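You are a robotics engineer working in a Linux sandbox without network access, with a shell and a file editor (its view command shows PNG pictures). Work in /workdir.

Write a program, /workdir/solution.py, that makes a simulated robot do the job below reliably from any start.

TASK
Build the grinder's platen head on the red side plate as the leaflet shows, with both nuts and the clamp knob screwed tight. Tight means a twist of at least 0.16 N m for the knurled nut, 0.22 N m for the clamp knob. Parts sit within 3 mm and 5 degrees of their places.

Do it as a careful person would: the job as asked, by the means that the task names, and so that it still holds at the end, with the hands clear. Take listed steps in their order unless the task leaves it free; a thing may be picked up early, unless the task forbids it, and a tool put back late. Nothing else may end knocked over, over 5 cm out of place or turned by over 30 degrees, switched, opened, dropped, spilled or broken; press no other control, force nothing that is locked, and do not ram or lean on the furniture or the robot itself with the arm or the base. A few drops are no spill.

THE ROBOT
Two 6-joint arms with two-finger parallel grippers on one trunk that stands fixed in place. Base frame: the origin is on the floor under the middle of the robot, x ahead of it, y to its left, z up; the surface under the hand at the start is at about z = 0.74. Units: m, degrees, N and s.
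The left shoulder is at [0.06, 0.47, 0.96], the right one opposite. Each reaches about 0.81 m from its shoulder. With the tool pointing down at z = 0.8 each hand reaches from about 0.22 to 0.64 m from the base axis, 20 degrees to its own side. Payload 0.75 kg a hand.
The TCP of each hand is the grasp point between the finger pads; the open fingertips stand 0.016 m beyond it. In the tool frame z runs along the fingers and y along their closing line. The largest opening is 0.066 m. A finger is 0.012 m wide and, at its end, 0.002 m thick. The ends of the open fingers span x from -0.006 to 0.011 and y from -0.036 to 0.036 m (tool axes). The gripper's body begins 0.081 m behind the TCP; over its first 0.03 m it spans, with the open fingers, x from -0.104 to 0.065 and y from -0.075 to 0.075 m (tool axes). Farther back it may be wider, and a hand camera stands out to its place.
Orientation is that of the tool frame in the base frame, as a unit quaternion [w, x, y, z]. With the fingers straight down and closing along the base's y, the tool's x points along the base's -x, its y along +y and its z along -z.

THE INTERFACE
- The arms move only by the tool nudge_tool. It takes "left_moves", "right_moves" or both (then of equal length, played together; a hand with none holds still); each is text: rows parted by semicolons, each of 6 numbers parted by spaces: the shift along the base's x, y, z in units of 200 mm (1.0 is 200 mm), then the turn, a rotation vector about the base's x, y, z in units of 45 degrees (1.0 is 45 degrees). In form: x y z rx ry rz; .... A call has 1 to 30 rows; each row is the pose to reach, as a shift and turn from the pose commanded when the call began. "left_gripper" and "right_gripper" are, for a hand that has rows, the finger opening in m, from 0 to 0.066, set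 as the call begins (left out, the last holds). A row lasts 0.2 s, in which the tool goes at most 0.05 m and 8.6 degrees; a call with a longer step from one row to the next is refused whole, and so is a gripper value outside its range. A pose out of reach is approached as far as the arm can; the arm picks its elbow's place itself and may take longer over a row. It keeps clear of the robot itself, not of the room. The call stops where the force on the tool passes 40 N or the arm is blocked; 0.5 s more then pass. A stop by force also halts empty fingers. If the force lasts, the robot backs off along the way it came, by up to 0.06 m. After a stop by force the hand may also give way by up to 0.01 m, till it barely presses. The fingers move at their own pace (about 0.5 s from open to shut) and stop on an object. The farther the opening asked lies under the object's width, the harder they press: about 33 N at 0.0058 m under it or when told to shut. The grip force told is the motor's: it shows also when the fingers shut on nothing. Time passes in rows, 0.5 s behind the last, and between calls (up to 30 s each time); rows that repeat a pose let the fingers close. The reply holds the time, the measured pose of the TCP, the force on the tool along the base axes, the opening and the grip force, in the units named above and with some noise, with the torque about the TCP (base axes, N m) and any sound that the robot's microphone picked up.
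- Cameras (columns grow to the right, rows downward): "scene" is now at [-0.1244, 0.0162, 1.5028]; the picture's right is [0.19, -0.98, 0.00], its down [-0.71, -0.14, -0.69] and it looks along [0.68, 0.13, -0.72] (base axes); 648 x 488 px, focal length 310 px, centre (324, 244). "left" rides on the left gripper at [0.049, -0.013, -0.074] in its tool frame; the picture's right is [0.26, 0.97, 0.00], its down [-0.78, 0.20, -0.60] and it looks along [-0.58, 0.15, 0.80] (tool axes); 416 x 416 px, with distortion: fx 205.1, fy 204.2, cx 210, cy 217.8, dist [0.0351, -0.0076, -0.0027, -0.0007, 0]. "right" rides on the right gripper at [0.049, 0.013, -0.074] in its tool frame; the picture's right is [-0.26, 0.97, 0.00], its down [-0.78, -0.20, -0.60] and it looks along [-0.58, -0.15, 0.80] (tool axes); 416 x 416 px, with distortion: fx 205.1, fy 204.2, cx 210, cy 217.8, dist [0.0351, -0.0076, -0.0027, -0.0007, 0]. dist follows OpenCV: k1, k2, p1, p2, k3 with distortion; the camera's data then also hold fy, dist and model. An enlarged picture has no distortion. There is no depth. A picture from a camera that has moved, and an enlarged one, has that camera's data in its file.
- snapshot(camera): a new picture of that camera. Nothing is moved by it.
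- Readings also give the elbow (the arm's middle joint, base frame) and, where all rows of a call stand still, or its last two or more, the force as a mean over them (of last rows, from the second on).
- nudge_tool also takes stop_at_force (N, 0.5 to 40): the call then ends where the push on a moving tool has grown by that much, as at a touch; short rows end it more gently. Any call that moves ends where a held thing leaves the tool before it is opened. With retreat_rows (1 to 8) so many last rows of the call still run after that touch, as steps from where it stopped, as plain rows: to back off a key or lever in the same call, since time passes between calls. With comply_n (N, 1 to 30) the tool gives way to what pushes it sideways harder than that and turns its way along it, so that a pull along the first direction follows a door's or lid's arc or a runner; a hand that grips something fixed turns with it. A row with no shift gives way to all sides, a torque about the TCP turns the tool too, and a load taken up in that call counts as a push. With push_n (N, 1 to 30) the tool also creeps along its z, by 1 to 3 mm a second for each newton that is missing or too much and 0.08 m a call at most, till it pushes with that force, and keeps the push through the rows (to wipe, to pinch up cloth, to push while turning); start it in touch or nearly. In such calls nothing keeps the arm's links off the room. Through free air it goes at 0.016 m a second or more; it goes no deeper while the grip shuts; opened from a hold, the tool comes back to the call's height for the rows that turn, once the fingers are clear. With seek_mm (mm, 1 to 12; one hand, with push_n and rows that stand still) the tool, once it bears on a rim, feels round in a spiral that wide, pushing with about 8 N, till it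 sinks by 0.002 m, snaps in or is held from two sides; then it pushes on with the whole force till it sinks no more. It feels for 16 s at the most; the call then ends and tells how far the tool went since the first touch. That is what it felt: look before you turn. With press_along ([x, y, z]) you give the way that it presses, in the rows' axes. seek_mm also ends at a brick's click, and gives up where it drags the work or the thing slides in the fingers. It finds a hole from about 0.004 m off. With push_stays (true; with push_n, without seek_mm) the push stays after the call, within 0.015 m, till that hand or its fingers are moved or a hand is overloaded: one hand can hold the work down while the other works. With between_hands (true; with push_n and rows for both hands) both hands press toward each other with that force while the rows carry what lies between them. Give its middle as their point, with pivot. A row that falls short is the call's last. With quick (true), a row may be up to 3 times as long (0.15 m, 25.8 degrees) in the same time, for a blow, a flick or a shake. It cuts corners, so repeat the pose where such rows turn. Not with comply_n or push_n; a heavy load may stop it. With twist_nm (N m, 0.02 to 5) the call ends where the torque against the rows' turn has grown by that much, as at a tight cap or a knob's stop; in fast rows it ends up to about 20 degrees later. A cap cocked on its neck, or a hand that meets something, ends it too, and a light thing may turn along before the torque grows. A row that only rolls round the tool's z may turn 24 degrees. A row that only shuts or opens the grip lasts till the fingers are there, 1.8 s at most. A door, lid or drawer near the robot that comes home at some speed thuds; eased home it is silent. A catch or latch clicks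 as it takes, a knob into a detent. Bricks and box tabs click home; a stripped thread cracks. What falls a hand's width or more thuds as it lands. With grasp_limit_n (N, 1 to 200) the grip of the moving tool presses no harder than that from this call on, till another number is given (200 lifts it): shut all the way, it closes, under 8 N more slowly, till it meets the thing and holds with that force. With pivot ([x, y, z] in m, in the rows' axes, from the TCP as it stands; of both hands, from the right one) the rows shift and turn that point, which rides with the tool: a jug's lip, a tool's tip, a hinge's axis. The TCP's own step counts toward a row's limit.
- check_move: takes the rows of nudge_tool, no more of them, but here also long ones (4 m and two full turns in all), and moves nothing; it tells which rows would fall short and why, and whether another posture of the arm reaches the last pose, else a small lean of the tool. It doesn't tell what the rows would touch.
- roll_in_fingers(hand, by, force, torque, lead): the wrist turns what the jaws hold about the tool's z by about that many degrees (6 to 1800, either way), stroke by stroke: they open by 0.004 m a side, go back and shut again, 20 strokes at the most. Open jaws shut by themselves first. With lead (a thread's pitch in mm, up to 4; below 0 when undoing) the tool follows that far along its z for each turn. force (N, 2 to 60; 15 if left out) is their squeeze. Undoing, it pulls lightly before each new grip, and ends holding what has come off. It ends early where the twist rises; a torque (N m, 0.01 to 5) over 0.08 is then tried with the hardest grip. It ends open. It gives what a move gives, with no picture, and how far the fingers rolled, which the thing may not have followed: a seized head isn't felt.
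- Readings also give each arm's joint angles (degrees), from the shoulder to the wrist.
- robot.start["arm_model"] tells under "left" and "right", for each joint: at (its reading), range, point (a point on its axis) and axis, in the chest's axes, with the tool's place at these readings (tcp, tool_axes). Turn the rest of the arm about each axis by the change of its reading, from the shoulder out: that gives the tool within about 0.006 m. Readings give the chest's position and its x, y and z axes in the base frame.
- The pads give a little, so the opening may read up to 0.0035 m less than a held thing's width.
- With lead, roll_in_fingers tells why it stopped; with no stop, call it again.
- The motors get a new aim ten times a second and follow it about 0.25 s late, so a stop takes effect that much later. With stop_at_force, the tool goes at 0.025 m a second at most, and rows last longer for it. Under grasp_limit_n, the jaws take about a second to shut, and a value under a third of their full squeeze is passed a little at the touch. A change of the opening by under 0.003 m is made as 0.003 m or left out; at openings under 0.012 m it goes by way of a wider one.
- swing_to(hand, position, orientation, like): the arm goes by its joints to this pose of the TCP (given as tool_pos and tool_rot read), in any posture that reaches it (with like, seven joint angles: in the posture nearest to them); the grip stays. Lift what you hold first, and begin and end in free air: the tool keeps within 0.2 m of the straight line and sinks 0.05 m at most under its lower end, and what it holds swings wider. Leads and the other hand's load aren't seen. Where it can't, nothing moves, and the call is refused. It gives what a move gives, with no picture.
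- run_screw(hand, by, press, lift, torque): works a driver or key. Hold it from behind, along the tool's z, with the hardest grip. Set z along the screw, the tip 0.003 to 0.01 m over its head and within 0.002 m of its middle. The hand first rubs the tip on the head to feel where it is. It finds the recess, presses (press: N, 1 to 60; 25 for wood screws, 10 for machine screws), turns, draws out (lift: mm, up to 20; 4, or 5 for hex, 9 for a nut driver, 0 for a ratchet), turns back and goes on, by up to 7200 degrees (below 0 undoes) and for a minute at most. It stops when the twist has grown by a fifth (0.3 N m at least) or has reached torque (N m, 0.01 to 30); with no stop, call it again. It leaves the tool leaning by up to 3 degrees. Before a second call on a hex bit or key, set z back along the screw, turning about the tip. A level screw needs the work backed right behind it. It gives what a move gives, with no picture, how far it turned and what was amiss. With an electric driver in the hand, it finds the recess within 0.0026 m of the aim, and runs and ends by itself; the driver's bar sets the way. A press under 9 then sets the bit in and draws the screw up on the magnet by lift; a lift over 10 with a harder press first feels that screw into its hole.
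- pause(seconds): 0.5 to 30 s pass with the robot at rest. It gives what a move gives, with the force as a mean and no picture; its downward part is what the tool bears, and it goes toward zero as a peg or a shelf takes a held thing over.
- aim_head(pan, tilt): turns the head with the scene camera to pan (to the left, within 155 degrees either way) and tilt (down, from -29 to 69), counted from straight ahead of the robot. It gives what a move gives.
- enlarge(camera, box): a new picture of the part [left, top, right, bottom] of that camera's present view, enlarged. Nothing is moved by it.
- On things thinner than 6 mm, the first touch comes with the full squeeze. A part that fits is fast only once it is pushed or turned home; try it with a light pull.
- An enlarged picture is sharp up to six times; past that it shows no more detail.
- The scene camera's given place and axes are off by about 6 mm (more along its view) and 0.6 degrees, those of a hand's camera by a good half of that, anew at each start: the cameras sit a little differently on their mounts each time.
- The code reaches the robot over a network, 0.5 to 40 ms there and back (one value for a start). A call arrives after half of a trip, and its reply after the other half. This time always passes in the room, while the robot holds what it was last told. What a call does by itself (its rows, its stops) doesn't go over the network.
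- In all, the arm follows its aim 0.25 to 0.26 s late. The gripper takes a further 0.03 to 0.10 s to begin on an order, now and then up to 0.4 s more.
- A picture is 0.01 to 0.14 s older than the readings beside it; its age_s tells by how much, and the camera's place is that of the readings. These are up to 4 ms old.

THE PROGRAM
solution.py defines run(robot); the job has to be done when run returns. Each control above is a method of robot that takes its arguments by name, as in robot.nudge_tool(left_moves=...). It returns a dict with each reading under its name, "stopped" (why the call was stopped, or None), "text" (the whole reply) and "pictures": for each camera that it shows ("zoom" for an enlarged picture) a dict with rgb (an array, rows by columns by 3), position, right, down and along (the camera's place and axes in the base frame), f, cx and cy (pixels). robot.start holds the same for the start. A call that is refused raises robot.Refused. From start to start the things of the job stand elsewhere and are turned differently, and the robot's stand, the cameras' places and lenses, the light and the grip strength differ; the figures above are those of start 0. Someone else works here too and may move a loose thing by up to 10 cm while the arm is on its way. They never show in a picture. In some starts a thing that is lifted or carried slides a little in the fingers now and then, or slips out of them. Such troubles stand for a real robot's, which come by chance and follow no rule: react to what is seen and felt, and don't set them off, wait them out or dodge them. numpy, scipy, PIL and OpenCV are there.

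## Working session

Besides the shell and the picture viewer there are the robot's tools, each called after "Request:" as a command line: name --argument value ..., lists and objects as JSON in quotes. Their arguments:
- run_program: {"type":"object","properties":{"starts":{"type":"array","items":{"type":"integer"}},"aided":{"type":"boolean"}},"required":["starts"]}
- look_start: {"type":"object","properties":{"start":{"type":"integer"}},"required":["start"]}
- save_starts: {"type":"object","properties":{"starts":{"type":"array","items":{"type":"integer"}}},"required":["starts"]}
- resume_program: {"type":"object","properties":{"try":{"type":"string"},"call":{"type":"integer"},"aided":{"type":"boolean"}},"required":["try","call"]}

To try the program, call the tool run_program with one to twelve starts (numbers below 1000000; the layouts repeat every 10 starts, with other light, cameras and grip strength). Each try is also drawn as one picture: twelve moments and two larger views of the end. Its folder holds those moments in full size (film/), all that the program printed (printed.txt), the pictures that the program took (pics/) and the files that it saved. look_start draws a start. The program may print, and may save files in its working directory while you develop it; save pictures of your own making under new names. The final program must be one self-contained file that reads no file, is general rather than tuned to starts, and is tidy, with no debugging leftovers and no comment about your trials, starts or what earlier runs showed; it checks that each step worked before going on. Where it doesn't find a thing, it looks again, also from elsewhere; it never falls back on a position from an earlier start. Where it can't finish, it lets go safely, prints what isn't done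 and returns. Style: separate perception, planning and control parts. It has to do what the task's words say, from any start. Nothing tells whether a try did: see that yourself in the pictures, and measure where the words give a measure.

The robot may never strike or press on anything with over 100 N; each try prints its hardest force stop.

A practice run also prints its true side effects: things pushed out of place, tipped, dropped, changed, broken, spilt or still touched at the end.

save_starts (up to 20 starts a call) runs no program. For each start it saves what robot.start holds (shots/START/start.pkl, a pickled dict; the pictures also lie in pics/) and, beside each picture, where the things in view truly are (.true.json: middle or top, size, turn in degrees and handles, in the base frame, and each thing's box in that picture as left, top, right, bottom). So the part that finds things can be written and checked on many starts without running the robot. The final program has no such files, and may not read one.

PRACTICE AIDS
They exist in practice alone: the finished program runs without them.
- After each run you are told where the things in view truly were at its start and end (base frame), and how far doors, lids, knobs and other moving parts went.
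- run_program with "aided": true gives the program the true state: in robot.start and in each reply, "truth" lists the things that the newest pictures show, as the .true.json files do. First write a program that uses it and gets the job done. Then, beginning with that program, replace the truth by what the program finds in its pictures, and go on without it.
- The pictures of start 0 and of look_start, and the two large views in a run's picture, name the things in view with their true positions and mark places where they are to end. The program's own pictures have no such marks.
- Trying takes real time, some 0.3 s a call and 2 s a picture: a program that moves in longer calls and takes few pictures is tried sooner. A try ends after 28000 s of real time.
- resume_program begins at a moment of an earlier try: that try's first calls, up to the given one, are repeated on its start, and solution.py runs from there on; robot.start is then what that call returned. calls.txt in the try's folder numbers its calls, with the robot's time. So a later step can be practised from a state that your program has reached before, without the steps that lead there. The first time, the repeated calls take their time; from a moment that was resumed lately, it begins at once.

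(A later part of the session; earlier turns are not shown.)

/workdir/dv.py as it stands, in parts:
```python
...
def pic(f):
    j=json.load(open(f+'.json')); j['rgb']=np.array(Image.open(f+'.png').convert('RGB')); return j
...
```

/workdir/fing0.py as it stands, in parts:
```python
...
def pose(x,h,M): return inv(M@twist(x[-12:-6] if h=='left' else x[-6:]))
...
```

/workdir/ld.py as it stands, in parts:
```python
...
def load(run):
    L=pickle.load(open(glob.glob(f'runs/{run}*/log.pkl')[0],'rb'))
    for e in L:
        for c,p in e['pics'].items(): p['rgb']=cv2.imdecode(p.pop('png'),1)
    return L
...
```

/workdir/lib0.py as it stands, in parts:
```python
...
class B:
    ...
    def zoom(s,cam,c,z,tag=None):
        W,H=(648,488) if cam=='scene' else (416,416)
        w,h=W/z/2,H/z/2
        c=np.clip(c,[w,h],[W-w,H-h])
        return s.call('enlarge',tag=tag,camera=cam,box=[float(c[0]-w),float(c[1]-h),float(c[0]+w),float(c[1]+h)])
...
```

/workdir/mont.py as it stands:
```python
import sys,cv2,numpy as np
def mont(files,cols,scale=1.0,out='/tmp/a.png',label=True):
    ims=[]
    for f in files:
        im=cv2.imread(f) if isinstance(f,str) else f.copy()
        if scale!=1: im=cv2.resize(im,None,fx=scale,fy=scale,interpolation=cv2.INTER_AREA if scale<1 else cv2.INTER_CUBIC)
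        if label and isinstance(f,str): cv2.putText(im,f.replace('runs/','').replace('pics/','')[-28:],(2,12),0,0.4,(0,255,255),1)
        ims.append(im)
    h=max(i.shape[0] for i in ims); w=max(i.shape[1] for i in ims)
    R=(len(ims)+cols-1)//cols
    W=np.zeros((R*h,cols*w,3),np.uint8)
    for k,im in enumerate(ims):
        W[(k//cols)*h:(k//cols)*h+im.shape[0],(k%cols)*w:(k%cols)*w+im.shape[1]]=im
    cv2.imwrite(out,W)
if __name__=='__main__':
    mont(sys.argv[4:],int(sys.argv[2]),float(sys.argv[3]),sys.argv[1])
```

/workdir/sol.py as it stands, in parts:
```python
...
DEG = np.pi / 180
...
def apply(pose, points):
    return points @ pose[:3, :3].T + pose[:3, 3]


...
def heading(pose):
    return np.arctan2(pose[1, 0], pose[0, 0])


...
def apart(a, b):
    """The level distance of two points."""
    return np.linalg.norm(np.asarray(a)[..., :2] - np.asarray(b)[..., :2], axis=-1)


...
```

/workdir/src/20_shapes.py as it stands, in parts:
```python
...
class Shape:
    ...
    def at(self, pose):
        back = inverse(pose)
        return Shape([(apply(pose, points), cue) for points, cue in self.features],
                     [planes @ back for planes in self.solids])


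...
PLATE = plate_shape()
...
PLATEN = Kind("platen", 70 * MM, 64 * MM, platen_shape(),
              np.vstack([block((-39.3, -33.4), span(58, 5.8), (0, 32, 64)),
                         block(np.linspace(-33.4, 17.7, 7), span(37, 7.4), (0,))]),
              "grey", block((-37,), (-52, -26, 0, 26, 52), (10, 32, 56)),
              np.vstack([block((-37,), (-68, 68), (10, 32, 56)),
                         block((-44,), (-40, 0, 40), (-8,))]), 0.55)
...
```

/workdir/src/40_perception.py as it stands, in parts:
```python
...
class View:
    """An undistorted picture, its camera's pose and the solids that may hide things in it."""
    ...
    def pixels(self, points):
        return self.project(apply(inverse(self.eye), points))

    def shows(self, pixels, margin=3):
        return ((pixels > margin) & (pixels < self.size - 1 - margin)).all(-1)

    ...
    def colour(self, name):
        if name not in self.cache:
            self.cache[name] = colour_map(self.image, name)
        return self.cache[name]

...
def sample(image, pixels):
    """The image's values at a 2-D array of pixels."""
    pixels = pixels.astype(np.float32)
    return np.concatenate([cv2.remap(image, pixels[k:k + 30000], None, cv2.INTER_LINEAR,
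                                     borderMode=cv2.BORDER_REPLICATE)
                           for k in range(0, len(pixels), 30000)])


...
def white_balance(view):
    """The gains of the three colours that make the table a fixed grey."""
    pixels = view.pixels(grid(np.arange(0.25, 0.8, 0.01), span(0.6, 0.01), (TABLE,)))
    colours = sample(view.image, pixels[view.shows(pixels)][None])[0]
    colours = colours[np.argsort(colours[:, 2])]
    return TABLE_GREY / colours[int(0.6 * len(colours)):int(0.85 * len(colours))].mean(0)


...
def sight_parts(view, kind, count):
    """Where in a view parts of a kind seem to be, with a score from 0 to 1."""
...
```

```bash
cd /workdir && cat src/70_job.py src/90_dbg.py; cat build.py rs.py x5.py dv.py ed.py det1.py
```

```text
# ======================================================================================
# The job
# ======================================================================================

class Job:
    def __init__(self, robot):
        self.robot = robot
        self.arms = {side: Arm(robot, side) for side in AXLES}
        self.scene = Camera(robot, "scene")
        self.scene_eye = None
        self.bench = None

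    # ---- getting about ------------------------------------------------------------------

    def parking(self, arm):
        return hand_pose((0.26, 0.55 * np.sign(arm.kinematics.shoulder[1]), 1.01), 0, 0)

    def park(self, arm):
        if apart(arm.tips[:3, 3], self.parking(arm)[:3, 3]) > 0.04:
            self.travel(arm, self.parking(arm))

    def travel(self, arm, goal, opening=None):
        points = hand_points(max(arm.opening, opening or 0))
        if arm.load:
            points = np.vstack([points, apply(arm.held, arm.load.kind.skin)])
        arm.local = np.eye(4)
        if not arm.sure:
            arm.swing(within_reach(arm.calibration, raised(arm.tips, 20 * MM)))
        arm.follow(route(arm.calibration, self.bench.solids(arm.load), points, arm.tips, goal), opening=opening)

    def give_way_to(self, arm):
        for other in self.arms.values():
            if other is not arm:
                self.park(other)

    # ---- looking ------------------------------------------------------------------------

    def find_plate(self):
        for pan, tilt in ((0, 46), (25, 42), (-25, 42), (0, 58)):
            self.robot.aim_head(pan=pan, tilt=tilt)
            wide = self.scene.photo(None)
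            for place in spot_plate(wide):
                view = self.scene.photo(wide.eye, place + block((-90, 90), (-150, 150), (0, 90)))
                fit = fit_plate(view, place)
                show(view, [(PLATE, fit.pose)], "plate %.2f" % fit.quality)  #DBG
                if fit.quality > 0.7:
                    origin = view.on_level(view.pixels(fit.pose[:3, 3]), PLATE_TOP)
                    self.bench = Bench(frame(origin) @ turn(2, heading(fit.pose)))
                    self.scene_eye = self.bench.plate @ inverse(fit.pose) @ view.eye
                    say("plate", origin * 1000, heading(fit.pose) / DEG, fit.quality)  #DBG
                    return
        raise Trouble("the red plate was not found")

    def scene_view(self, low, high):
        view = self.scene.photo(self.scene_eye, grid(*zip(low, high), (TABLE, TABLE + 0.05)))
        view.eye = self.scene_eye
        view.screens = self.bench.fixture().at(self.bench.plate).solids
        return view

    def survey(self):
        """Finds the loose parts and the bare table with the scene camera."""
        for arm in self.arms.values():
            self.park(arm)
        bench = self.bench
        views = [self.scene_view((x, y), (x + 0.3, y + 0.36))
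                 for x in (0.26, 0.49) for y in bench.plate[1, 3] + np.array([-0.56, -0.22, 0.1])]
        fitted = [thing for thing in bench.things if thing.state == "fitted"]
        wanted = {kind: count - sum(thing.kind is kind for thing in fitted)
                  for kind, count in STOCK.items()}
        found = find_parts(views, wanted)
        bench.things = fitted + [Thing(sighting.kind, sighting.pose) for sighting in found]
        say("found", [(s.kind.name, round(float(s.score), 2), (s.pose[:2, 3] * 1000).round().astype(int).tolist()) for s in found])  #DBG
        places = grid(np.arange(0.28, 0.44, 0.01), span(0.12, 0.01), (TABLE,))
        radii = bare_table(self.scene_view((0.18, -0.22), (0.54, 0.22)), places)
        bench.free_spots = np.c_[places[:, :2], radii]

    def calibrate_fingertips(self, arm):
        arm.grip(0.045)
        view = arm.photo(apply(arm.tips, block((-15, 15), (-35, 35), (-15, 5))))
        view.eye, view.screens = inverse(arm.calibration.tips_in_camera), []
        fit = fit_fingertips(view, arm.opening)
        show(view, [(fingertip_shape(arm.opening), fit.pose)], "tips %.2f" % fit.quality)  #DBG
        say("tips", arm.side, fit.pose[:3, 3] * 1000, fit.quality)  #DBG
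        if fit.quality > 0.75:
            arm.calibration.mount = frame(-fit.pose[:3, 3]) @ arm.calibration.mount
        arm.grip(WIDEST)
        return fit.quality > 0.75

    def fix(self, arm, slack, close=None):
        """Corrects the arm's idea of where it is from a look at the plate."""
        plate = self.bench.plate
        if arm.load:
            arm.load.pose = arm.tips @ arm.held
        screens = [planes for thing in self.bench.having("loose") for planes in thing.solids]
        views = [arm.photo(None, screens)] + ([arm.photo(close, screens)] if close is not None else [])
        fixture = self.bench.fixture()
        for reach in (slack, 2.5 * slack):
            fit = fit_fixture(views, fixture, plate, reach)
            if fit.quality > 0.6 and fit.count > 60:
                break
        else:
            show(views[0], [(fixture, fit.pose)], "nofix %.2f" % fit.quality)  #DBG
            say("no fix", fit.quality, fit.count)  #DBG
            return False
        show(views[0], [(fixture, fit.pose)], "fix %.2f" % fit.quality)  #DBG
        before = arm.tips  #DBG
        seen = inverse(views[0].eye) @ fit.pose
        arm.calibration.learn(arm.joints, seen, plate, fit.information)
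        arm.local = plate @ inverse(seen) @ inverse(arm.calibration.camera(arm.joints))
        say(" fix", fit.quality, fit.count, difference(arm.tips, before)[:3] * 1000, difference(arm.tips, before)[3:] / DEG)  #DBG
        return True

    def calibrate(self, arm):
        """Looks at the plate from several postures to learn the arm's errors."""
        self.give_way_to(arm)
        target = apply(self.bench.plate, 0.7 * AXLES[arm.side])
        azimuth = bearing_to(arm.calibration, target)
        fingertips, fixes = False, 0
        for aside, tilt, back, height in ((0, 5, 0.13, 0.18), (50, 0, 0.12, 0.15), (-50, 0, 0.12, 0.15),
                                          (0, 25, 0.11, 0.135), (0, -8, 0.2, 0.135), (0, 0, 0.22, 0.07),
                                          (30, 15, 0.15, 0.18), (-30, 15, 0.15, 0.14)):
            toward = azimuth + 0.4 * aside * DEG
            place = target - back * np.array([np.cos(toward), np.sin(toward), 0]) + height * UP
            pose = hand_pose(place, azimuth + aside * DEG, tilt * DEG)
            self.travel(arm, within_reach(arm.calibration, pose))
            fingertips = fingertips or self.calibrate_fingertips(arm)
            fixes += self.fix(arm, (45, 20, 15, 12, 8)[min(fixes, 4)] * MM)
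            if fixes >= 6 and fingertips:
                return
        if fixes < 4 or not fingertips:
            raise Trouble("the %s hand's camera could not be calibrated" % arm.side)

    def look_at(self, arm, thing, slack, spread):
        """Fits a part, near where it is thought to be, in a close view from a hand."""
        kind = thing.kind
        margin = block(*[(-4 - slack / MM, 4 + slack / MM)] * 3)
        region = (apply(thing.pose, kind.skin)[:, None] + margin).reshape(-1, 3)
        view = arm.photo(region, self.bench.solids(thing))
        fit = fit_part([view], kind, thing.pose, slack, spread)
        show(view, [(kind.shape, fit.pose)], "part %.2f" % fit.quality)  #DBG
        say(" look", kind.name, fit.quality, fit.count, difference(fit.pose, thing.pose)[:3] * 1000, difference(fit.pose, thing.pose)[3:] / DEG)  #DBG
        return fit

    def look_in_hand(self, arm):
        """Measures how the part lies in the fingers."""
        thing = arm.load
        thing.pose = arm.tips @ arm.held
        self.check_grip(arm)
        yaw = 2 * DEG * (thing.kind is PLATEN)
        for slack, spread in ((3 * MM, freedom(2 * MM, 2 * MM, 1.5 * DEG, yaw)),
                              (8 * MM, freedom(5 * MM, 5 * MM, 6 * DEG, 2 * yaw))):
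            fit = self.look_at(arm, thing, slack, spread)
            if fit.quality > 0.55:
                thing.pose = fit.pose
                arm.held = inverse(arm.tips) @ fit.pose
                true_pose(arm, thing)  #DBG
                return
        raise Trouble("the %s is not seen in the fingers" % thing.kind.name)

    def look_at_seat(self, arm, thing):
        """How far above where it should be a part is seen, or None if it is not seen there."""
        for doubt in (thing.kind.mass > 0, True):
            if doubt:
                self.fix(arm, 4 * MM)
            fit = self.look_at(arm, thing, 3 * MM, freedom(2 * MM, 4 * MM))
            true_pose(None, thing)  #DBG
            seen = fit.quality > 0.55 and fit.count > 25 and apart(fit.pose[:3, 3], thing.place) < 3 * MM
            above = fit.pose[2, 3] - thing.place[2] if seen else None
            if seen and abs(above) < 2.5 * MM:
                break
        return above

    # ---- handling -----------------------------------------------------------------------

    def check_grip(self, arm):
        kind = arm.load.kind
        if not -5 * MM < arm.opening - grip_width(kind) < 3 * MM:
            raise Trouble("the %s is not held properly" % kind.name)

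    def pick(self, arm, thing, carry):
        kind = thing.kind
        thing.pose = carry.source
        rise = kind.height - HOLDS[kind]
        self.travel(arm, raised(thing.pose @ carry.approach, rise + 2 * HOVER), carry.opening)
        for slack, height in ((12 * MM, 8 * MM), (3 * MM, 4 * MM)):
            fit = self.look_at(arm, thing, slack, freedom(5 * MM, 3 * MM, 0, 0.1 * (kind is PLATEN)))
            if fit.quality < 0.5:
                raise Trouble("the %s is not where it was" % kind.name)
            thing.pose = fit.pose
            arm.settle(raised(thing.pose @ carry.approach, rise + height), 1.2 * MM, 3 * MM)
        goal = thing.pose @ carry.approach
        arm.line(goal)
        there = arm.settle(goal, 1.3 * MM, max(1.0 * MM, kind.height / 20))
        say(" at grasp", difference(arm.tips, goal)[:3] * 1000)  #DBG
        if not there:
            raise Trouble("the fingers did not get round the %s" % kind.name)
        arm.grip(0.0)
        say(" gripped", arm.opening * 1000, arm.reply[arm.side + "_gripper_force"], difference(arm.tips, goal)[:3] * 1000)  #DBG
        arm.load, arm.held = thing, inverse(arm.tips) @ goal @ inverse(carry.grasp)
        self.check_grip(arm)
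        arm.burden = kind.mass
        arm.line(raised(arm.tips, 25 * MM), 5 * MM, free=False)
        self.look_in_hand(arm)

    def release(self, arm, opening):
        thing = arm.load
        if arm.burden:
            arm.burden = 0.0
            arm.line(arm.tips, free=False)
        thing.pose = arm.tips @ arm.held
        arm.grip(opening)
        arm.load = None

    def lower(self, arm, goal, start, end):
        """Lowers the part to a height over its goal, unless it binds; returns where it got to."""
        for height in np.linspace(start, end, int(np.ceil((start - end) / (13 * MM))) + 1)[1:]:
            target = raised(goal, height) @ inverse(arm.held)
            arm.line(target, 3 * MM, free=False)
            miss = difference(arm.tips, target)
            say("  lower", height * 1000, miss[:3] * 1000, arm.opening * 1000)  #DBG
            if miss[2] > 6 * MM or np.linalg.norm(miss[:2]) > 4 * MM:
                break
        return height + miss[2]

    def enter(self, arm, carry, seat):
        """Brings the part over its pin and starts it onto that; returns its height then."""
        def hand_at(height):
            return raised(carry.goal, height) @ inverse(arm.held)

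        self.travel(arm, hand_at(seat.entry + HOVER))
        for _ in range(4):
            self.fix(arm, 4 * MM, apply(seat.pose, block((-35, 35), (-35, 35), (-10, seat.entry / MM))))
            self.look_in_hand(arm)
            arm.settle(hand_at(seat.entry + 4 * MM))
            say(" at entry", difference(arm.tips, hand_at(seat.entry + 4 * MM))[:3] * 1000)  #DBG
            true_pose(arm, arm.load)  #DBG
            depth = seat.entry - seat.thread.travel if seat.thread else 9 * MM
            height = self.lower(arm, carry.goal, seat.entry + 4 * MM,
                                seat.entry - depth - 3.5 * MM * bool(seat.thread))
            if seat.entry - height > 0.45 * depth:
                return height
            arm.line(hand_at(seat.entry + HOVER), 5 * MM)
        raise Trouble("the %s does not go on" % arm.load.kind.name)

    def stroke(self, arm, carry, angle, piece, torques, limit):
        """Turns the held part clockwise, piece by piece, until the twist passes the limit.

        Returns the angle that was turned and the last twist beyond that of free running.
        """
        pose, pieces = arm.load.pose, int(np.ceil(angle / piece))
        for angles in np.linspace(0, angle, pieces * int(piece / (6 * DEG)) + 1)[1:].reshape(pieces, -1):
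            arm.follow([pose @ turn(2, -turned) @ inverse(arm.held) for turned in angles], free=False)
            torques.append(arm.reply[arm.side + "_ft_torque"][2])
            twisting = torques[-1] - min(np.median(torques), 0.12)
            if twisting > limit:
                break
        return angles[-1], twisting

    def screw(self, arm, thing, carry, seat, height):
        """Runs a part down its thread from a height, stroke by stroke, until it is tight."""
        thread = seat.thread
        torques, turned, stiff, firm = [], 0.0, 0, 0
        for count in range(120):
            if not arm.load:
                arm.settle(raised(carry.goal, height) @ carry.grasp, 1.5 * MM, 2.5 * MM)
                arm.grip(0.0)
                arm.load, arm.held = thing, inverse(carry.grasp)
                self.check_grip(arm)
            thing.pose = raised(carry.goal, height - (4 if turned < np.pi else 1.5) * MM)
            if stiff:
                angle, twisting = self.stroke(arm, carry, 26 * DEG, 13 * DEG, torques, 1.6 * thread.torque)
            else:
                piece = (37 if height > 1.2 * thread.pitch else 19) * DEG
                angle, twisting = self.stroke(arm, carry, carry.stroke, piece, torques, 0.6 * thread.torque)
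            stiff = stiff + 1 if twisting > 0.6 * thread.torque else 0
            firm = firm + (twisting > thread.torque) if stiff else 0
            turned += angle
            height = max(height - thread.pitch * angle / (2 * np.pi), 0.0)
            say("  stroke", count, height * 1000, angle / DEG, np.round(torques[-3:], 2).tolist(), stiff, firm, arm.opening * 1000, [(t['centre'], t['yaw'], t['tilt']) for t in TRUTH.get('now', []) if NAMES.get(t['name']) is thing.kind and apart(t['centre'], seat.pose[:3, 3]) < 0.03])  #DBG
            self.release(arm, carry.opening)
            thing.pose = raised(carry.goal, height)
            arm.follow([thing.pose @ turn(2, back) @ carry.grasp
                        for back in np.linspace(-angle, 0, int(angle / (7 * DEG)) + 2)])
            done = firm >= 5 or stiff >= 10
            if done or count % 4 == 0:
                above = self.look_at_seat(arm, thing)
                if above is None:
                    raise Trouble("the %s is not on its thread" % thing.kind.name)
                if done and height + above > 3.5 * MM:
                    raise Trouble("the %s is jammed" % thing.kind.name)
                if abs(above) > 2.5 * MM:
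                    height = max(height + above, 0.0)
            if done:
                if not firm:
                    print("The %s is at its stop, but its twist reads low." % thing.kind.name)
                return
            if turned * thread.pitch / (2 * np.pi) > 2 * thread.travel:
                break
        raise Trouble("the %s did not come tight" % thing.kind.name)

    def withdraw(self, arm, thing, carry, seat):
        """Lifts the open hand off a part that it has put down, and checks the part's seat."""
        top = max(thing.kind.height, seat.entry) + carry.goal[2, 3]
        arm.line(raised(arm.tips, top + HOVER - arm.tips[2, 3]), 10 * MM)
        thing.pose = carry.goal
        if seat.entry:
            above = self.look_at_seat(arm, thing)
            if above is None or above > 3.5 * MM:
                raise Trouble("the %s is not seated" % thing.kind.name)
            thing.state = "fitted"

    def put(self, arm, carry, seat):
        thing = arm.load
        if seat.entry:
            height = self.enter(arm, carry, seat)
        else:
            height = HOVER
            self.travel(arm, raised(carry.goal, height) @ inverse(arm.held))
            self.look_in_hand(arm)
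        if seat.thread:
            self.screw(arm, thing, carry, seat, seat.thread.travel)
        else:
            self.lower(arm, carry.goal, height, -1.5 * MM)
            self.release(arm, carry.opening)
        self.withdraw(arm, thing, carry, seat)

    # ---- the steps ----------------------------------------------------------------------

    def stand_clear(self):
        """Lets go and lifts the hands."""
        for arm in self.arms.values():
            if arm.load:
                self.release(arm, min(max(arm.opening, grip_width(arm.load.kind)) + 14 * MM, WIDEST))
            if arm.tips[2, 3] < 0.92:
                arm.line(within_reach(arm.calibration, raised(arm.tips, 0.92 - arm.tips[2, 3])))

    def take_up(self, thing, seat):
        """Looks whether a part is on its pin after some trouble, and goes on from there."""
        kind = thing.kind
        thing.pose = seat.pose
        carry = min((Planner(side, arm.calibration, self.bench, thing).plan(seat)
                     for side, arm in self.arms.items()), key=first)
        arm = self.arms[carry.side]
        self.give_way_to(arm)
        rise = max(kind.height, seat.entry) + seat.entry * bool(seat.thread) + HOVER - HOLDS[kind]
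        self.travel(arm, raised(carry.goal @ carry.grasp, rise), carry.opening)
        self.fix(arm, 4 * MM)
        hull = apply(carry.goal, kind.skin)
        view = arm.photo(np.vstack([hull - 8 * MM, hull + 8 * MM + seat.entry * UP]), self.bench.solids(thing))
        fit = fit_on_pin(view, kind, carry.goal, seat.entry)
        show(view, [(kind.shape, fit.pose)], "part pin %.2f" % fit.quality)  #DBG
        height = fit.pose[2, 3] - seat.pose[2, 3]
        say(" on pin", fit.quality, fit.count, difference(fit.pose, carry.goal)[:3] * 1000)  #DBG
        if fit.quality < 0.6 or fit.count < 25 or apart(fit.pose[:3, 3], thing.place) > 4 * MM:
            return False
        thing.pose = fit.pose
        if seat.thread:
            self.screw(arm, thing, carry, seat, np.clip(height, 0, seat.thread.travel))
            self.withdraw(arm, thing, carry, seat)
        elif height < 3.5 * MM:
            thing.pose, thing.state = carry.goal, "fitted"
        return True

    def bring(self, kind, seat):
        """Gets a part of this kind onto its seat, and tries anew after each trouble."""
        calibrations = {side: arm.calibration for side, arm in self.arms.items()}
        thing, near_seat, trouble = None, False, None
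        for _ in range(10):
            try:
                if trouble:
                    self.stand_clear()
                    if not (near_seat and self.take_up(thing, seat)):
                        near_seat = False
                        self.survey()
                    elif thing.state == "fitted":
                        return
                    trouble = None
                thing, carry, goal = choose_carry(calibrations, self.bench, kind, seat)
                arm = self.arms[carry.side]
                say("CARRY", kind.name, carry.side, "cost", float(carry.cost), "tilt", 180 - lean(carry.grasp) / DEG, 180 - lean(carry.approach) / DEG, "from", carry.source[:3, 3] * 1000, heading(carry.source) / DEG, "to", carry.goal[:3, 3] * 1000, heading(carry.goal) / DEG, "stroke", carry.stroke / DEG)  #DBG
                self.give_way_to(arm)
                self.pick(arm, thing, carry)
                near_seat = goal is seat
                self.put(arm, carry, goal)
                if thing.state == "fitted":
                    return
            except (Trouble, self.robot.Refused) as error:
                trouble = error
                say("TROUBLE", trouble)  #DBG
                print(CALLS[0], str(trouble)[:100])  #DBG
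                checkpoint(self, 'trouble')  #DBG
        raise Trouble(trouble)

    def prepare(self):
        for arm in self.arms.values():
            arm.swing(self.parking(arm))
        self.find_plate()
        self.survey()
        for arm in self.arms.values():
            self.calibrate(arm)

    def assemble(self):
        steps = assembly_steps(self.bench.plate)
        for kind, where, seat in steps[len(self.bench.things) - len(self.bench.having("loose")):]:
            checkpoint(self, kind.name.replace(' ', ''))  #DBG
            self.bring(kind, seat)
        checkpoint(self, 'end')  #DBG
        for arm in self.arms.values():
            self.park(arm)


def run(robot):
    robot = Spy(robot)  #DBG
    job = Job(robot)
    JOB[:] = [job]  #DBG
    try:
        job.prepare()
        job.assemble()
    except Trouble as trouble:
        print("Not done:", trouble)
    finally:  #DBG
        save()  #DBG
LOG = []
T0 = time.time()
def note(what, **kw):
    if 'reply' in kw: kw['reply'] = {k: v for k, v in kw['reply'].items() if k not in ('pictures', 'arm_model')}
    LOG.append(dict(kw, what=what, call=CALLS[0]))
CALLS = [0]
TRUTH = {}
def say(*a):
    with np.printoptions(suppress=True, precision=1, linewidth=200, floatmode='fixed'):
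        s = ' '.join([str(CALLS[0])] + [('%.2f' % x if isinstance(x, float) else str(x)) for x in a])
    open('log.txt', 'a').write(s + '\n')
def show(v, items, txt=''):
    im = v.rgb[..., ::-1].copy()
    for shape, pose in items:
        e = visible_edges(v, shape, pose)
        if len(e.points) == 0: continue
        px = v.pixels(apply(pose, e.points)); o, w = edge_offsets(v, px, e, 2)
        for u, g in zip(px, (abs(o) < 1.2) & (w > .2)):
            cv2.circle(im, tuple(int(a) for a in np.round(u * 8)), 5, (0, 255, 0) if g else (255, 0, 255), -1, cv2.LINE_AA, 3)
    note('view', tag=txt, eye=v.eye, focal=v.focal, centre=v.centre, screens=v.screens if 'part' in txt else None, poses=[p for _, p in items])
    cv2.putText(im, '%d %s' % (CALLS[0], txt), (2, 14), 0, 0.5, (0, 255, 255), 1)
    cv2.imwrite('v%04d_%s.jpg' % (CALLS[0], txt.split(' ')[0]), im, [1, 88])
class Spy:
    def __init__(s, r): s._r = r; s.start = r.start; s.Refused = r.Refused
    def __getattr__(s, n):
        f = getattr(s._r, n)
        def g(**kw):
            r = f(**kw); CALLS[0] += 1
            if 'truth' in r: TRUTH['now'] = r['truth']; note('truth', truth=r['truth'])
            if r.get('stopped'): say('STOPPED', r['stopped'])
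            t = r.get('text', '')
            for l in t.splitlines():
                if any(k in l.lower() for k in ('sound', 'hear', 'thud', 'click', 'crack', 'short', 'reach')): say('TEXT', l[:200])
            return r
        return g
def save(): pickle.dump(LOG, open('log.pkl', 'wb'))
JOB = []
NAMES = {'short spacer': SPACER, 'sealed bearing': BEARING, 'distance sleeve': SLEEVE, 'rubber tyred wheel': BLACK_WHEEL, 'blue idler wheel': BLUE_WHEEL, 'thrust washer': WASHER, 'knurled nut': NUT, 'clamp knob': KNOB, 'flat platen': PLATEN}
def true_pose(arm, thing):
    if 'now' not in TRUTH: return
    pose = arm.tips @ arm.held if arm else thing.pose
    c = apply(pose, np.array([-0.0108 * (thing.kind is PLATEN), 0, thing.kind.height / 2]))
    T = [t for t in TRUTH['now'] if NAMES.get(t['name']) is thing.kind]
    if T:
        t = min(T, key=lambda t: np.linalg.norm(t['centre'] - c))
        say('   truth', (t['centre'] - c) * 1000, 'tilt', t['tilt'], 'mine', lean(pose) / DEG, 'at', t['centre'])
KINDS = {k.name: k for k in STOCK}
def checkpoint(job, tag):
    b = job.bench
    st = dict(call=CALLS[0], plate=b.plate, free=b.free_spots, scene_eye=job.scene_eye,
              things=[(t.kind.name, {k: v for k, v in vars(t).items() if k != 'kind'}) for t in b.things], arms={})
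    for s, a in job.arms.items():
        c = a.calibration
        st['arms'][s] = dict(cal=dict(mount=c.mount, errors=c.errors, sightings=c.sightings), load=b.things.index(a.load) if a.load else None,
                             lens=dict(focal=a.camera.lens.focal, centre=a.camera.lens.centre, size=a.camera.lens.size),
                             own={k: getattr(a, k) for k in ('local', 'leads', 'burden', 'held', 'aim', 'sure')})
    st['lens'] = dict(focal=job.scene.lens.focal, centre=job.scene.lens.centre, size=job.scene.lens.size)
    pickle.dump(st, open('ck%04d_%s.pkl' % (CALLS[0], tag), 'wb'))
def restore(robot, blob):
    import base64, zlib
    st = pickle.loads(zlib.decompress(base64.b64decode(blob)))
    CALLS[0] = st['call']
    pic = dict(rgb=np.zeros((8, 8, 3), np.uint8), right=[1, 0, 0], down=[0, 1, 0], along=[0, 0, 1], position=[0, 0, 0], f=1, cx=1, cy=1)
    robot.start = dict(robot.start, pictures={k: pic for k in ('left', 'right', 'scene')})
    job = Job(robot)
    job.bench = Bench(st['plate'], [Thing(KINDS[n], **d) for n, d in st['things']], st['free'])
    job.scene_eye = st['scene_eye']; vars(job.scene.lens).update(st['lens'])
    for s, a in job.arms.items():
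        d = st['arms'][s]
        vars(a.calibration).update(d['cal']); vars(a.camera.lens).update(d['lens']); vars(a).update(d['own'])
        a.load = None if d['load'] is None else job.bench.things[d['load']]
    JOB[:] = [job]
    return job
import glob,sys,re
def build(extra=None,final=False,out='solution.py'):
    txt='\n\n'.join(open(f).read().rstrip('\n')+'\n' for f in sorted(glob.glob('/workdir/src/[0-9]*.py')) if not(final and 'dbg' in f))
    if final: txt=''.join(l for l in txt.splitlines(True) if '#DBG' not in l)
    if extra: txt+='\n\n'+open(extra).read()
    open('/workdir/'+out,'w').write(txt); compile(txt,out,'exec')
if __name__=='__main__':
    a=sys.argv[1:]
    if a==['final']: build(final=True)
    else: build(a[0] if a else None); build(out='sol.py')
"""rs.py RUN CALL extra.py : builds solution.py that restores the checkpoint and calls main(job)"""
import sys,glob,base64,zlib,build
run,call,extra=sys.argv[1:4]
f=glob.glob('/workdir/runs/%s*/ck%04d_*.pkl'%(run,int(call)))[0]
blob=base64.b64encode(zlib.compress(open(f,'rb').read())).decode()
open('/tmp/extra.py','w').write(open(extra).read()+'''

BLOB = %r
def run(robot):
    robot = Spy(robot)
    try:
        main(restore(robot, BLOB))
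    except Trouble as t:
        print("Not done:", t)
    finally:
        save()
'''%blob)
build.build('/tmp/extra.py'); build.build(out='sol.py'); print(f)
def main(job):
    for a in job.arms.values(): a.sure = True
    job.assemble()
from sol import *
from mont import mont
import json,glob,pickle
from PIL import Image
np.set_printoptions(suppress=True,precision=2,linewidth=220)
def pic(f):
    j=json.load(open(f+'.json')); j['rgb']=np.array(Image.open(f+'.png').convert('RGB')); return j
def overlay(v,items,scale=1,txt=None):
    im=cv2.resize(v.rgb[...,::-1],None,fx=scale,fy=scale,interpolation=cv2.INTER_CUBIC)
    for shape,pose in items:
        e=visible_edges(v,shape,pose)
        if len(e.points)==0: continue
        px=v.pixels(apply(pose,e.points)); o,w=edge_offsets(v,px,e,2)
        for u,g in zip(px,(abs(o)<1.2)&(w>.2)): cv2.circle(im,tuple(int(a) for a in np.round(((u+.5)*scale-.5)*8)),6,(0,255,0) if g else (255,0,255),-1,cv2.LINE_AA,3)
    if txt is not None: cv2.putText(im,str(txt),(2,14),0,0.5,(0,255,255),1)
    return im
KN={'short spacer':SPACER,'sealed bearing':BEARING,'distance sleeve':SLEEVE,'rubber tyred wheel':BLACK_WHEEL,'blue idler wheel':BLUE_WHEEL,'thrust washer':WASHER,'knurled nut':NUT,'clamp knob':KNOB,'flat platen':PLATEN}
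def sub(f,a,b):
    f='/workdir/src/'+f if '/' not in f else f
    s=open(f).read(); assert s.count(a)==1,(f,a,s.count(a))
    open(f,'w').write(s.replace(a,b))
from dv import *
ok=0
for d in sorted(glob.glob('shots/1??'))+['runs/021_start%d'%s for s in (7,8)]:
    p=pic(d+'/pics/000_scene'); v=View(p,white_balance(View(p)))
    print(d[-3:],[(x[:2]*1000).round().astype(int).tolist() for x in spot_plate(v)],end=' ')
print()
for s in (1,2,3,4,5,6,9):
    d='runs/021_start%d'%s; g=white_balance(View(pic(d+'/pics/000_scene')))
    st=pickle.load(open(sorted(glob.glob(d+'/ck*'))[0],'rb')); V=[]
    for f in sorted(glob.glob(d+'/pics/*zoom.json'))[2:8]:
        v=View(pic(f[:-5]),g); v.eye=st['scene_eye']; v.screens=PLATE.at(st['plate']).solids; V.append(v)
    F=find_parts(V,STOCK)
    print(s,len(F),[(f.kind.name[:6],round(float(f.score),2),int(min(apart(f.pose[:3,3],t['pose'][:3,3]) for n,t in st['things'] if n==f.kind.name)*1000)) for f in F[-7:]])
```

```bash
cd /workdir && python3 build.py && time python3 det1.py; cat col2.py | head -40; ls runs
```

```text
101 [[495, 1]] 102 [[498, 3]] 103 [[485, 91]] 104 [[493, 95]] 105 [[504, -6]] 106 [[501, 102]] 107 [[516, 94]] 108 [[518, 89]] 109 [[481, 102]] 110 [[483, 3]] 111 [[507, 7]] 112 [[499, 7]] 113 [[500, 101]] 114 [[486, 96]] 115 [[502, 4]] 116 [[508, 89]] 117 [[510, 101]] 118 [[502, 101]] 119 [[480, 104]] 120 [[506, -2]] rt7 [[496, 114]] rt8 [[514, 88]] 
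1 16 [('bearin', 0.95, 0), ('bearin', 0.91, 0), ('bearin', 0.91, 0), ('platen', 0.88, 0), ('nut', 0.8, 0), ('sleeve', 0.73, 0), ('sleeve', 0.71, 0)]
2 16 [('bearin', 0.88, 0), ('bearin', 0.87, 0), ('sleeve', 0.85, 0), ('nut', 0.85, 0), ('sleeve', 0.81, 0), ('nut', 0.76, 0), ('platen', 0.66, 4)]
3 15 [('bearin', 0.88, 0), ('nut', 0.88, 0), ('bearin', 0.87, 0), ('bearin', 0.86, 0), ('sleeve', 0.82, 0), ('nut', 0.8, 0), ('sleeve', 0.79, 0)]
4 15 [('bearin', 0.88, 0), ('bearin', 0.87, 0), ('nut', 0.87, 0), ('sleeve', 0.87, 0), ('sleeve', 0.85, 0), ('bearin', 0.84, 0), ('nut', 0.72, 0)]
5 16 [('bearin', 0.88, 0), ('bearin', 0.88, 0), ('nut', 0.86, 0), ('sleeve', 0.78, 0), ('platen', 0.76, 5), ('nut', 0.75, 0), ('sleeve', 0.75, 0)]
6 16 [('bearin', 0.91, 0), ('bearin', 0.88, 0), ('bearin', 0.85, 0), ('sleeve', 0.85, 0), ('sleeve', 0.84, 0), ('nut', 0.74, 0), ('nut', 0.61, 1)]
9 16 [('bearin', 0.89, 0), ('bearin', 0.88, 0), ('bearin', 0.86, 0), ('sleeve', 0.83, 0), ('sleeve', 0.8, 0), ('nut', 0.75, 0), ('platen', 0.73, 0)]
from dv import *
import re,collections
G=grid(np.arange(.25,.8,.01),np.arange(-.6,.6,.01),(TABLE,))
def white(v):
    px=v.pixels(G); c=sample(v.image,px[v.shows(px)][None])[0]; c=c[np.argsort(c[:,2])]
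    return c[int(.6*len(c)):int(.85*len(c))].mean(0)
S=collections.defaultdict(list)
def add(k,c):
    r,g,b=c; S[k].append(((c.max()-c.min())/(c.max()+10),(g-b)/max(r-b,1),c.mean()/170,(b-r)/(c.max()+10)))
for s in (1,2,3,4,5,6,9):
    d='runs/021_start%d'%s; W={c:white(View(pic(d+'/pics/000_'+c))) for c in ('left','right','scene')}
    L={l['call']:l for l in pickle.load(open(d+'/log.pkl','rb')) if l['what']=='view' and l['tag'].startswith('part')}
    n=collections.Counter()
    for l in open(d+'/log.txt'):
        m=re.search(r'CARRY .* (left|right) cost',l)
        if m: side=m.group(1); k0=0
        m=re.match(r'(\d+)  look (.*?) (\d\.\d+) ',l)
        if m and float(m.group(3))>.8:
            k0+=1
            if k0>1: continue
            c=int(m.group(1)); kind=KINDS[m.group(2)]; V=L[c]
            im=cv2.imread(d+'/v%04d_part.jpg'%c)[...,::-1].astype(np.float32)*170/W[side]
            def col(P):
                p=apply(inverse(V['eye'])@V['poses'][0],P); px=p[:,:2]/p[:,2:]*V['focal']+V['centre']
                return np.median(sample(im.astype(np.float32),px[None])[0],0)
            add(kind.name,col(kind.coloured))
            if kind in(SPACER,WASHER,NUT): add('wood',col(kind.plain))
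    v=View(pic(d+'/pics/000_scene')); 
for k,x in S.items():
    x=np.array(x); print('%-12s n%3d'%(k,len(x)),*['%s %.2f..%.2f'%(n,x[:,i].min(),x[:,i].max()) for i,n in enumerate(('sat','hue','light','blue'))])
# scene zooms
S.clear()
for s in (1,2,3,4,5,6,9):
    d='runs/021_start%d'%s; w=white(View(pic(d+'/pics/000_scene')))
    st=pickle.load(open(sorted(glob.glob(d+'/ck*'))[0],'rb'))
    for f in sorted(glob.glob(d+'/pics/*zoom.json'))[2:8]:
        v=View(pic(f[:-5])); v.eye=st['scene_eye']; im=(v.image*170/w).astype(np.float32)
        for n,t in st['things']:
            kind=KINDS[n]; px=v.pixels(apply(t['pose'],kind.coloured))
            if v.shows(px).all():
002_start1
003_start0
004_start0
004_start1
004_start2
004_start3
004_start4
004_start5
004_start6
004_start7
004_start8
004_start9
005_start0
006_start0
007_start0
008_start0
010_start0
010_start13
011_start0
012_start0
013_start0
014_start0
014_start3
015_start3
016_start0
017_start0
018_start0
019_start0
020_start0
021_start1
021_start2
021_start3
021_start4
021_start5
021_start6
021_start7
021_start8
021_start9
real	1m35.069s
user	2m4.886s
sys	0m5.483s
```

```bash
cd /workdir && cat > det2.py <<'EOF'
from dv import *
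ims=[]
for s in (2,3,4,5,6):
    d='runs/021_start%d'%s; g=white_balance(View(pic(d+'/pics/000_scene')))
    st=pickle.load(open(sorted(glob.glob(d+'/ck*'))[0],'rb')); V=[]
    T=[t['pose'] for n,t in st['things'] if n=='platen'][0]
    for f in sorted(glob.glob(d+'/pics/*zoom.json'))[2:8]:
        v=View(pic(f[:-5]),g); v.eye=st['scene_eye']; v.screens=PLATE.at(st['plate']).solids
        px=v.pixels(apply(T,PLATEN.coloured))
        if v.shows(px).all():
            c=sample(v.image,px[None])[0]; 
            print(s,T[:3,3],heading(T)/DEG,'col',np.median(c,0),'light',np.percentile(c.mean(1)/170,[0,50,100]),'map',sample(v.colour('grey'),px[None]).mean(), sample(v.colour('grey'),v.pixels(apply(T,PLATEN.plain))[None]).mean(),[(round(float(x.score),2),int(1000*apart(x.pose[:3,3],T[:3,3]))) for x in sight_parts(v,PLATEN,3)])
            ims.append(np.hstack([v.image[...,::-1].clip(0,255).astype(np.uint8),cv2.cvtColor((v.colour('grey')*255).astype(np.uint8),cv2.COLOR_GRAY2BGR)])); break
cv2.imwrite('/tmp/a.jpg',cv2.resize(np.vstack(ims),None,fx=.5,fy=.5))
EOF
python3 det2.py
```

```text
2 [ 0.64 -0.2   0.74] 2.810486600417964 col [89.79 89.79 85.79] light [0.51 0.52 0.54] map 1.0 0.2522257 [(0.34, 212), (0.66, 4), (0.14, 316)]Traceback (most recent call last):
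  File "/workdir/det2.py", line 6, in <module>
    T=[t['pose'] for n,t in st['things'] if n=='platen'][0]
      ~~~~~~~~~~~~~~~~~~~~~~~~~~~~~~~~~~~~~~~~~~~~~~~~~~^^^
IndexError: list index out of range
```

View /tmp/a.jpg

```text
The path /tmp/a.jpg does not exist. Please provide a valid path.
```

```bash
cd /workdir && grep -m2 found runs/021_start3/log.txt | cut -c1-900; grep -m1 found runs/021_start4/log.txt| cut -c1-900; python3 - <<'EOF'
import json,glob
for d in sorted(glob.glob('/workdir/shots/10?'))+['/workdir/shots/110']:
    f=glob.glob(d+'/pics/000_scene.true.json')[0]; T=json.load(open(f))
    T=T if isinstance(T,list) else T.get('things',T)
    print(d[-3:],[ (t['name'][:8],t.get('centre') or t.get('middle'),t.get('yaw')) for t in T if 'platen' in t['name'] or 'wheel' in t['name']])
EOF
python3 mont.py /tmp/a.jpg 3 0.7 $(ls runs/021_start3/pics/*zoom.png | head -8 | tail -6)
```

```text
11 found [('washer', 1.0, [615, 371]), ('black wheel', 1.0, [417, -261]), ('spacer', 0.99, [442, 344]), ('spacer', 0.99, [492, 308]), ('washer', 0.98, [578, 321]), ('clamp knob', 0.94, [542, 271]), ('blue wheel', 0.93, [661, -250]), ('nut', 0.9, [481, -53]), ('bearing', 0.89, [515, 444]), ('bearing', 0.88, [479, 394]), ('bearing', 0.88, [528, 358]), ('sleeve', 0.81, [536, -81]), ('nut', 0.8, [452, -107]), ('sleeve', 0.8, [507, -136]), ('bearing', 0.78, [565, 408])]
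193 found [('black wheel', 1.0, [417, -261]), ('washer', 1.0, [615, 371]), ('washer', 0.99, [578, 321]), ('clamp knob', 0.96, [541, 271]), ('blue wheel', 0.95, [661, -250]), ('nut', 0.89, [481, -53]), ('bearing', 0.84, [528, 358]), ('sleeve', 0.81, [536, -82]), ('bearing', 0.77, [565, 408]), ('nut', 0.76, [452, -107])]
11 found [('washer', 1.0, [510, 347]), ('black wheel', 1.0, [611, -274]), ('spacer', 1.0, [427, 323]), ('washer', 1.0, [540, 401]), ('spacer', 1.0, [372, 353]), ('blue wheel', 0.98, [573, -178]), ('clamp knob', 0.95, [481, 293]), ('bearing', 0.92, [402, 407]), ('bearing', 0.84, [432, 461]), ('bearing', 0.84, [456, 377]), ('bearing', 0.84, [486, 431]), ('sleeve', 0.83, [456, -137]), ('nut', 0.81, [416, -60]), ('sleeve', 0.78, [474, -78]), ('nut', 0.76, [397, -119])]
101 [('rubber t', [0.498, -0.313, 0.764], -117.0), ('blue idl', [0.606, -0.333, 0.764], -127.0), ('flat pla', [0.657, -0.168, 0.772], -86.0)]
102 [('rubber t', [0.499, -0.318, 0.764], -96.0), ('blue idl', [0.611, -0.374, 0.764], -60.0), ('flat pla', [0.616, -0.199, 0.772], -87.0)]
103 [('rubber t', [0.414, -0.253, 0.764], -57.0), ('blue idl', [0.658, -0.241, 0.764], -77.0), ('flat pla', [0.628, -0.129, 0.772], -97.0)]
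104 [('rubber t', [0.613, -0.274, 0.764], -116.0), ('blue idl', [0.575, -0.178, 0.764], -100.0), ('flat pla', [0.679, -0.15, 0.772], -111.0)]
105 [('rubber t', [0.342, -0.33, 0.764], -124.0), ('blue idl', [0.562, -0.344, 0.764], -59.0), ('flat pla', [0.706, -0.241, 0.772], -79.0)]
106 [('rubber t', [0.518, -0.302, 0.764], -92.0), ('blue idl', [0.626, -0.263, 0.764], -109.0), ('flat pla', [0.613, -0.08, 0.772], -87.0)]
107 [('rubber t', [0.476, -0.215, 0.764], -102.0), ('blue idl', [0.567, -0.211, 0.764], -101.0), ('flat pla', [0.637, -0.076, 0.772], -103.0)]
108 [('rubber t', [0.491, -0.253, 0.764], -79.0), ('blue idl', [0.638, -0.213, 0.764], -89.0), ('flat pla', [0.628, -0.078, 0.772], -99.0)]
109 [('rubber t', [0.489, -0.298, 0.764], -96.0), ('blue idl', [0.656, -0.266, 0.764], -92.0), ('flat pla', [0.643, -0.094, 0.772], -113.0)]
110 [('rubber t', [0.382, -0.292, 0.764], -77.0), ('blue idl', [0.639, -0.301, 0.764], -71.0), ('flat pla', [0.652, -0.174, 0.772], -96.0)]
```

View /tmp/a.jpg

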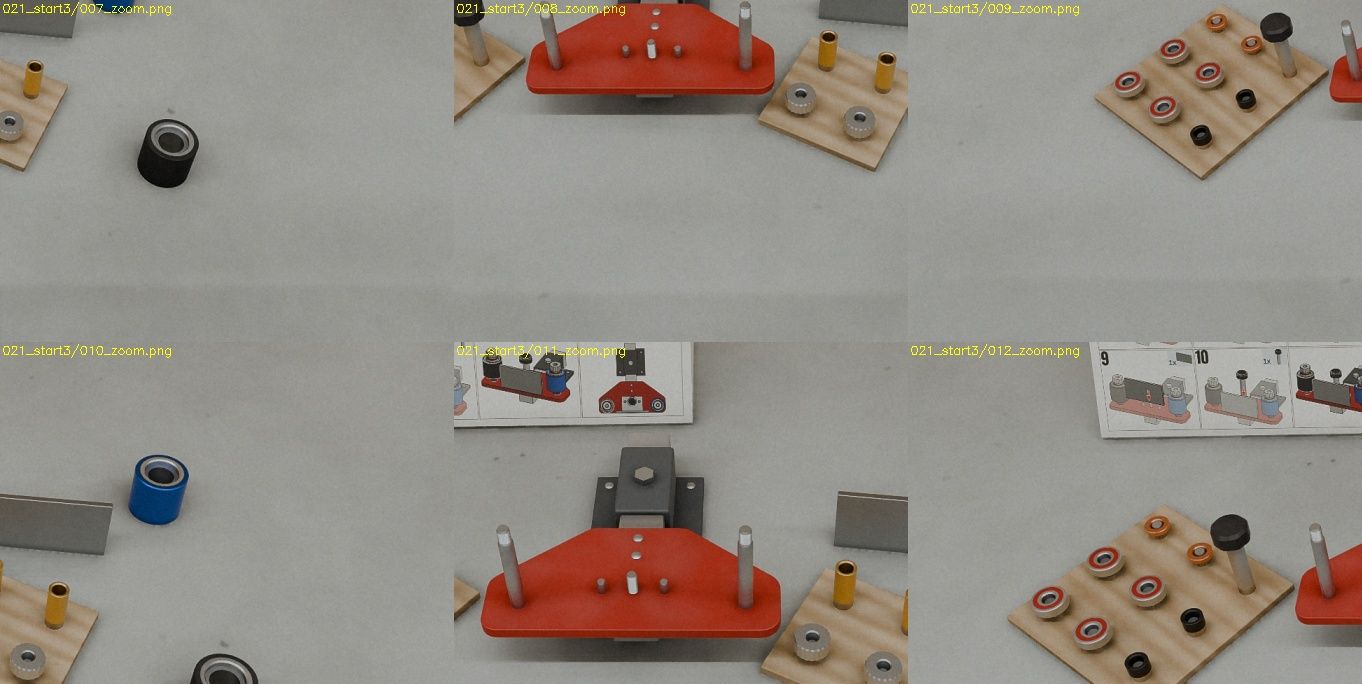

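```bash
cd /workdir && for s in 1 2 3 4 5 6 9; do echo "== $s"; grep -n -E "CARRY|TROUBLE|STOPPED" runs/021_start$s/log.txt | awk '{ if ($0 ~ /CARRY/) {c=$0} else {if (c!="") print substr(c,1,150); c=""; print substr($0,1,160)} }' | head -14; done
```

```text
== 1
== 2
146:224 CARRY sleeve right cost 2.45 tilt 15.00 15.00 from [ 478.9 -168.1  757.0] 35.79 to [498.3 -91.2 818.0] 40.83 stroke 0.00
170:254 TROUBLE the sleeve is not seated
205:302 CARRY blue wheel right cost 4.84 tilt 15.00 15.00 from [ 619.8 -374.7  739.9] 59.66 to [498.3 -91.2 812.0] 40.83 stroke 0.00
207:305 TROUBLE the blue wheel is not where it was
230:342 CARRY bearing left cost 40.21 tilt 15.00 15.00 from [559.8 235.5 757.0] -55.13 to [498.0  88.8 854.0] -41.03 stroke 0.00
256:375 TROUBLE the bearing is not seated
259:379 CARRY bearing left cost 44.23 tilt 15.00 15.00 from [568.1 296.9 757.0] -58.81 to [498.0  88.8 854.0] -11.03 stroke 0.00
279:407 TROUBLE the bearing is not seated
282:411 CARRY bearing left cost 49.36 tilt 15.00 15.00 from [497.0  88.3 864.3] -31.14 to [498.0  88.8 854.0] -11.03 stroke 0.00
302:438 TROUBLE the bearing is not seated
305:442 CARRY bearing left cost 48.79 tilt 15.00 15.00 from [497.3  88.6 864.3] -31.09 to [498.0  88.8 854.0] -11.03 stroke 0.00
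325:467 TROUBLE the bearing is not seated
328:471 CARRY bearing left cost 49.07 tilt 15.00 15.00 from [497.1  88.5 864.3] -31.11 to [498.0  88.8 854.0] -11.03 stroke 0.00
348:493 TROUBLE the bearing is not seated
== 3
111:170 CARRY sleeve left cost 0.00 tilt 0.00 0.00 from [290.0   0.0 740.0] -63.92 to [494.4 180.9 818.0] -33.64 stroke 0.00
118:180 STOPPED stopped in row 19 (left hand): the held thing left the tool; the commanded pose is now the measured one
120:180 TROUBLE the left hand was stopped: stopped in row 19 (left hand): the held thing left the tool; the commanded pose is now the measured one
134:210 CARRY sleeve left cost 0.00 tilt 0.00 0.00 from [290.0   0.0 740.0] -63.92 to [494.4 180.9 818.0] -33.64 stroke 0.00
155:239 TROUBLE no sleeve was found
157:248 TROUBLE no sleeve was found
159:255 TROUBLE no sleeve was found
161:262 TROUBLE no sleeve was found
163:269 TROUBLE no sleeve was found
165:276 TROUBLE no sleeve was found
167:283 TROUBLE no sleeve was found
169:290 TROUBLE no sleeve was found
171:297 TROUBLE no sleeve was found
173:304 TROUBLE no sleeve was found
== 4
197:286 CARRY bearing left cost 37.27 tilt 0.00 0.00 from [486.4 431.4 757.0] -5.18 to [488.5 189.5 854.0] -23.21 stroke 0.00
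202:295 STOPPED stopped in row 7 (left hand): the held thing left the tool; the commanded pose is now the measured one
203:295 TROUBLE the left hand was stopped: stopped in row 7 (left hand): the held thing left the tool; the commanded pose is now the measured one
271:402 CARRY nut left cost 9.90 tilt 22.00 22.00 from [415.3 -59.3 757.0] -26.13 to [488.5 189.5 869.5] 36.79 stroke 140.00
462:1052 TROUBLE the nut did not come tight
645:1652 TROUBLE the nut did not come tight
828:2267 TROUBLE the nut did not come tight
1011:2882 TROUBLE the nut did not come tight
1194:3470 TROUBLE the nut did not come tight
1377:4059 TROUBLE the nut did not come tight
1560:4644 TROUBLE the nut did not come tight
1743:5255 TROUBLE the nut did not come tight
1926:5872 TROUBLE the nut did not come tight
2109:6489 TROUBLE the nut did not come tight
== 5
177:270 CARRY black wheel right cost 0.00 tilt 0.00 0.00 from [ 335.4 -332.1  740.2] 26.59 to [300.0   0.0 740.0] 62.95 stroke 0.00
184:281 STOPPED stopped in row 5 (right hand): the held thing left the tool; the commanded pose is now the measured one
185:281 TROUBLE the right hand was stopped: stopped in row 5 (right hand): the held thing left the tool; the commanded pose is now the measured one
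187:292 TROUBLE no black wheel was found
189:299 TROUBLE no black wheel was found
191:306 TROUBLE no black wheel was found
193:313 TROUBLE no black wheel was found
195:320 TROUBLE no black wheel was found
197:327 TROUBLE no black wheel was found
199:334 TROUBLE no black wheel was found
201:341 TROUBLE no black wheel was found
203:348 TROUBLE no black wheel was found
== 6
263:376 CARRY nut left cost 8.54 tilt 15.00 15.00 from [405.6 -55.6 757.1] -26.67 to [488.5 184.5 869.5] 36.33 stroke 140.00
283:406 TROUBLE the nut is not on its thread
287:418 CARRY nut left cost 13.36 tilt 29.00 29.00 from [ 389.3 -115.2  757.0] -60.63 to [488.5 184.5 869.5] 36.33 stroke 140.00
341:594 TROUBLE no nut was found
343:603 TROUBLE no nut was found
345:610 TROUBLE no nut was found
347:617 TROUBLE no nut was found
349:624 TROUBLE no nut was found
351:631 TROUBLE no nut was found
353:638 TROUBLE no nut was found
355:645 TROUBLE no nut was found
357:652 TROUBLE no nut was found
359:659 TROUBLE no nut was found
== 9
387:794 CARRY platen right cost 7.12 tilt 30.00 30.73 from [642.6 -97.8 739.9] -23.18 to [310.0   0.0 740.0] 0.00 stroke 0.00
392:808 STOPPED stopped in row 7 (right hand): the held thing left the tool; the commanded pose is now the measured one
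393:808 TROUBLE the right hand was stopped: stopped in row 7 (right hand): the held thing left the tool; the commanded pose is now the measured one
395:820 TROUBLE no platen was found
397:827 TROUBLE no platen was found
399:834 TROUBLE no platen was found
401:841 CARRY platen right cost 7.45 tilt 30.00 30.73 from [643.1 -97.0 739.9] -21.69 to [310.0   0.0 740.0] 0.00 stroke 0.00
408:856 STOPPED stopped in row 15 (right hand): the force on the tool passed its limit at 40 N (the readings are from after the stop); the commanded pose is now
409:856 TROUBLE the right hand was stopped: stopped in row 15 (right hand): the force on the tool passed its limit at 40 N (the readings are from after the stop
440:912 CARRY clamp knob left cost 10.41 tilt 15.00 15.00 from [595.7 278.9 757.1] -59.63 to [493.8  99.8 804.0] 9.52 stroke 100.00
445:922 STOPPED stopped in row 6 (left hand): the held thing left the tool; the commanded pose is now the measured one
446:922 TROUBLE the left hand was stopped: stopped in row 6 (left hand): the held thing left the tool; the commanded pose is now the measured one
```

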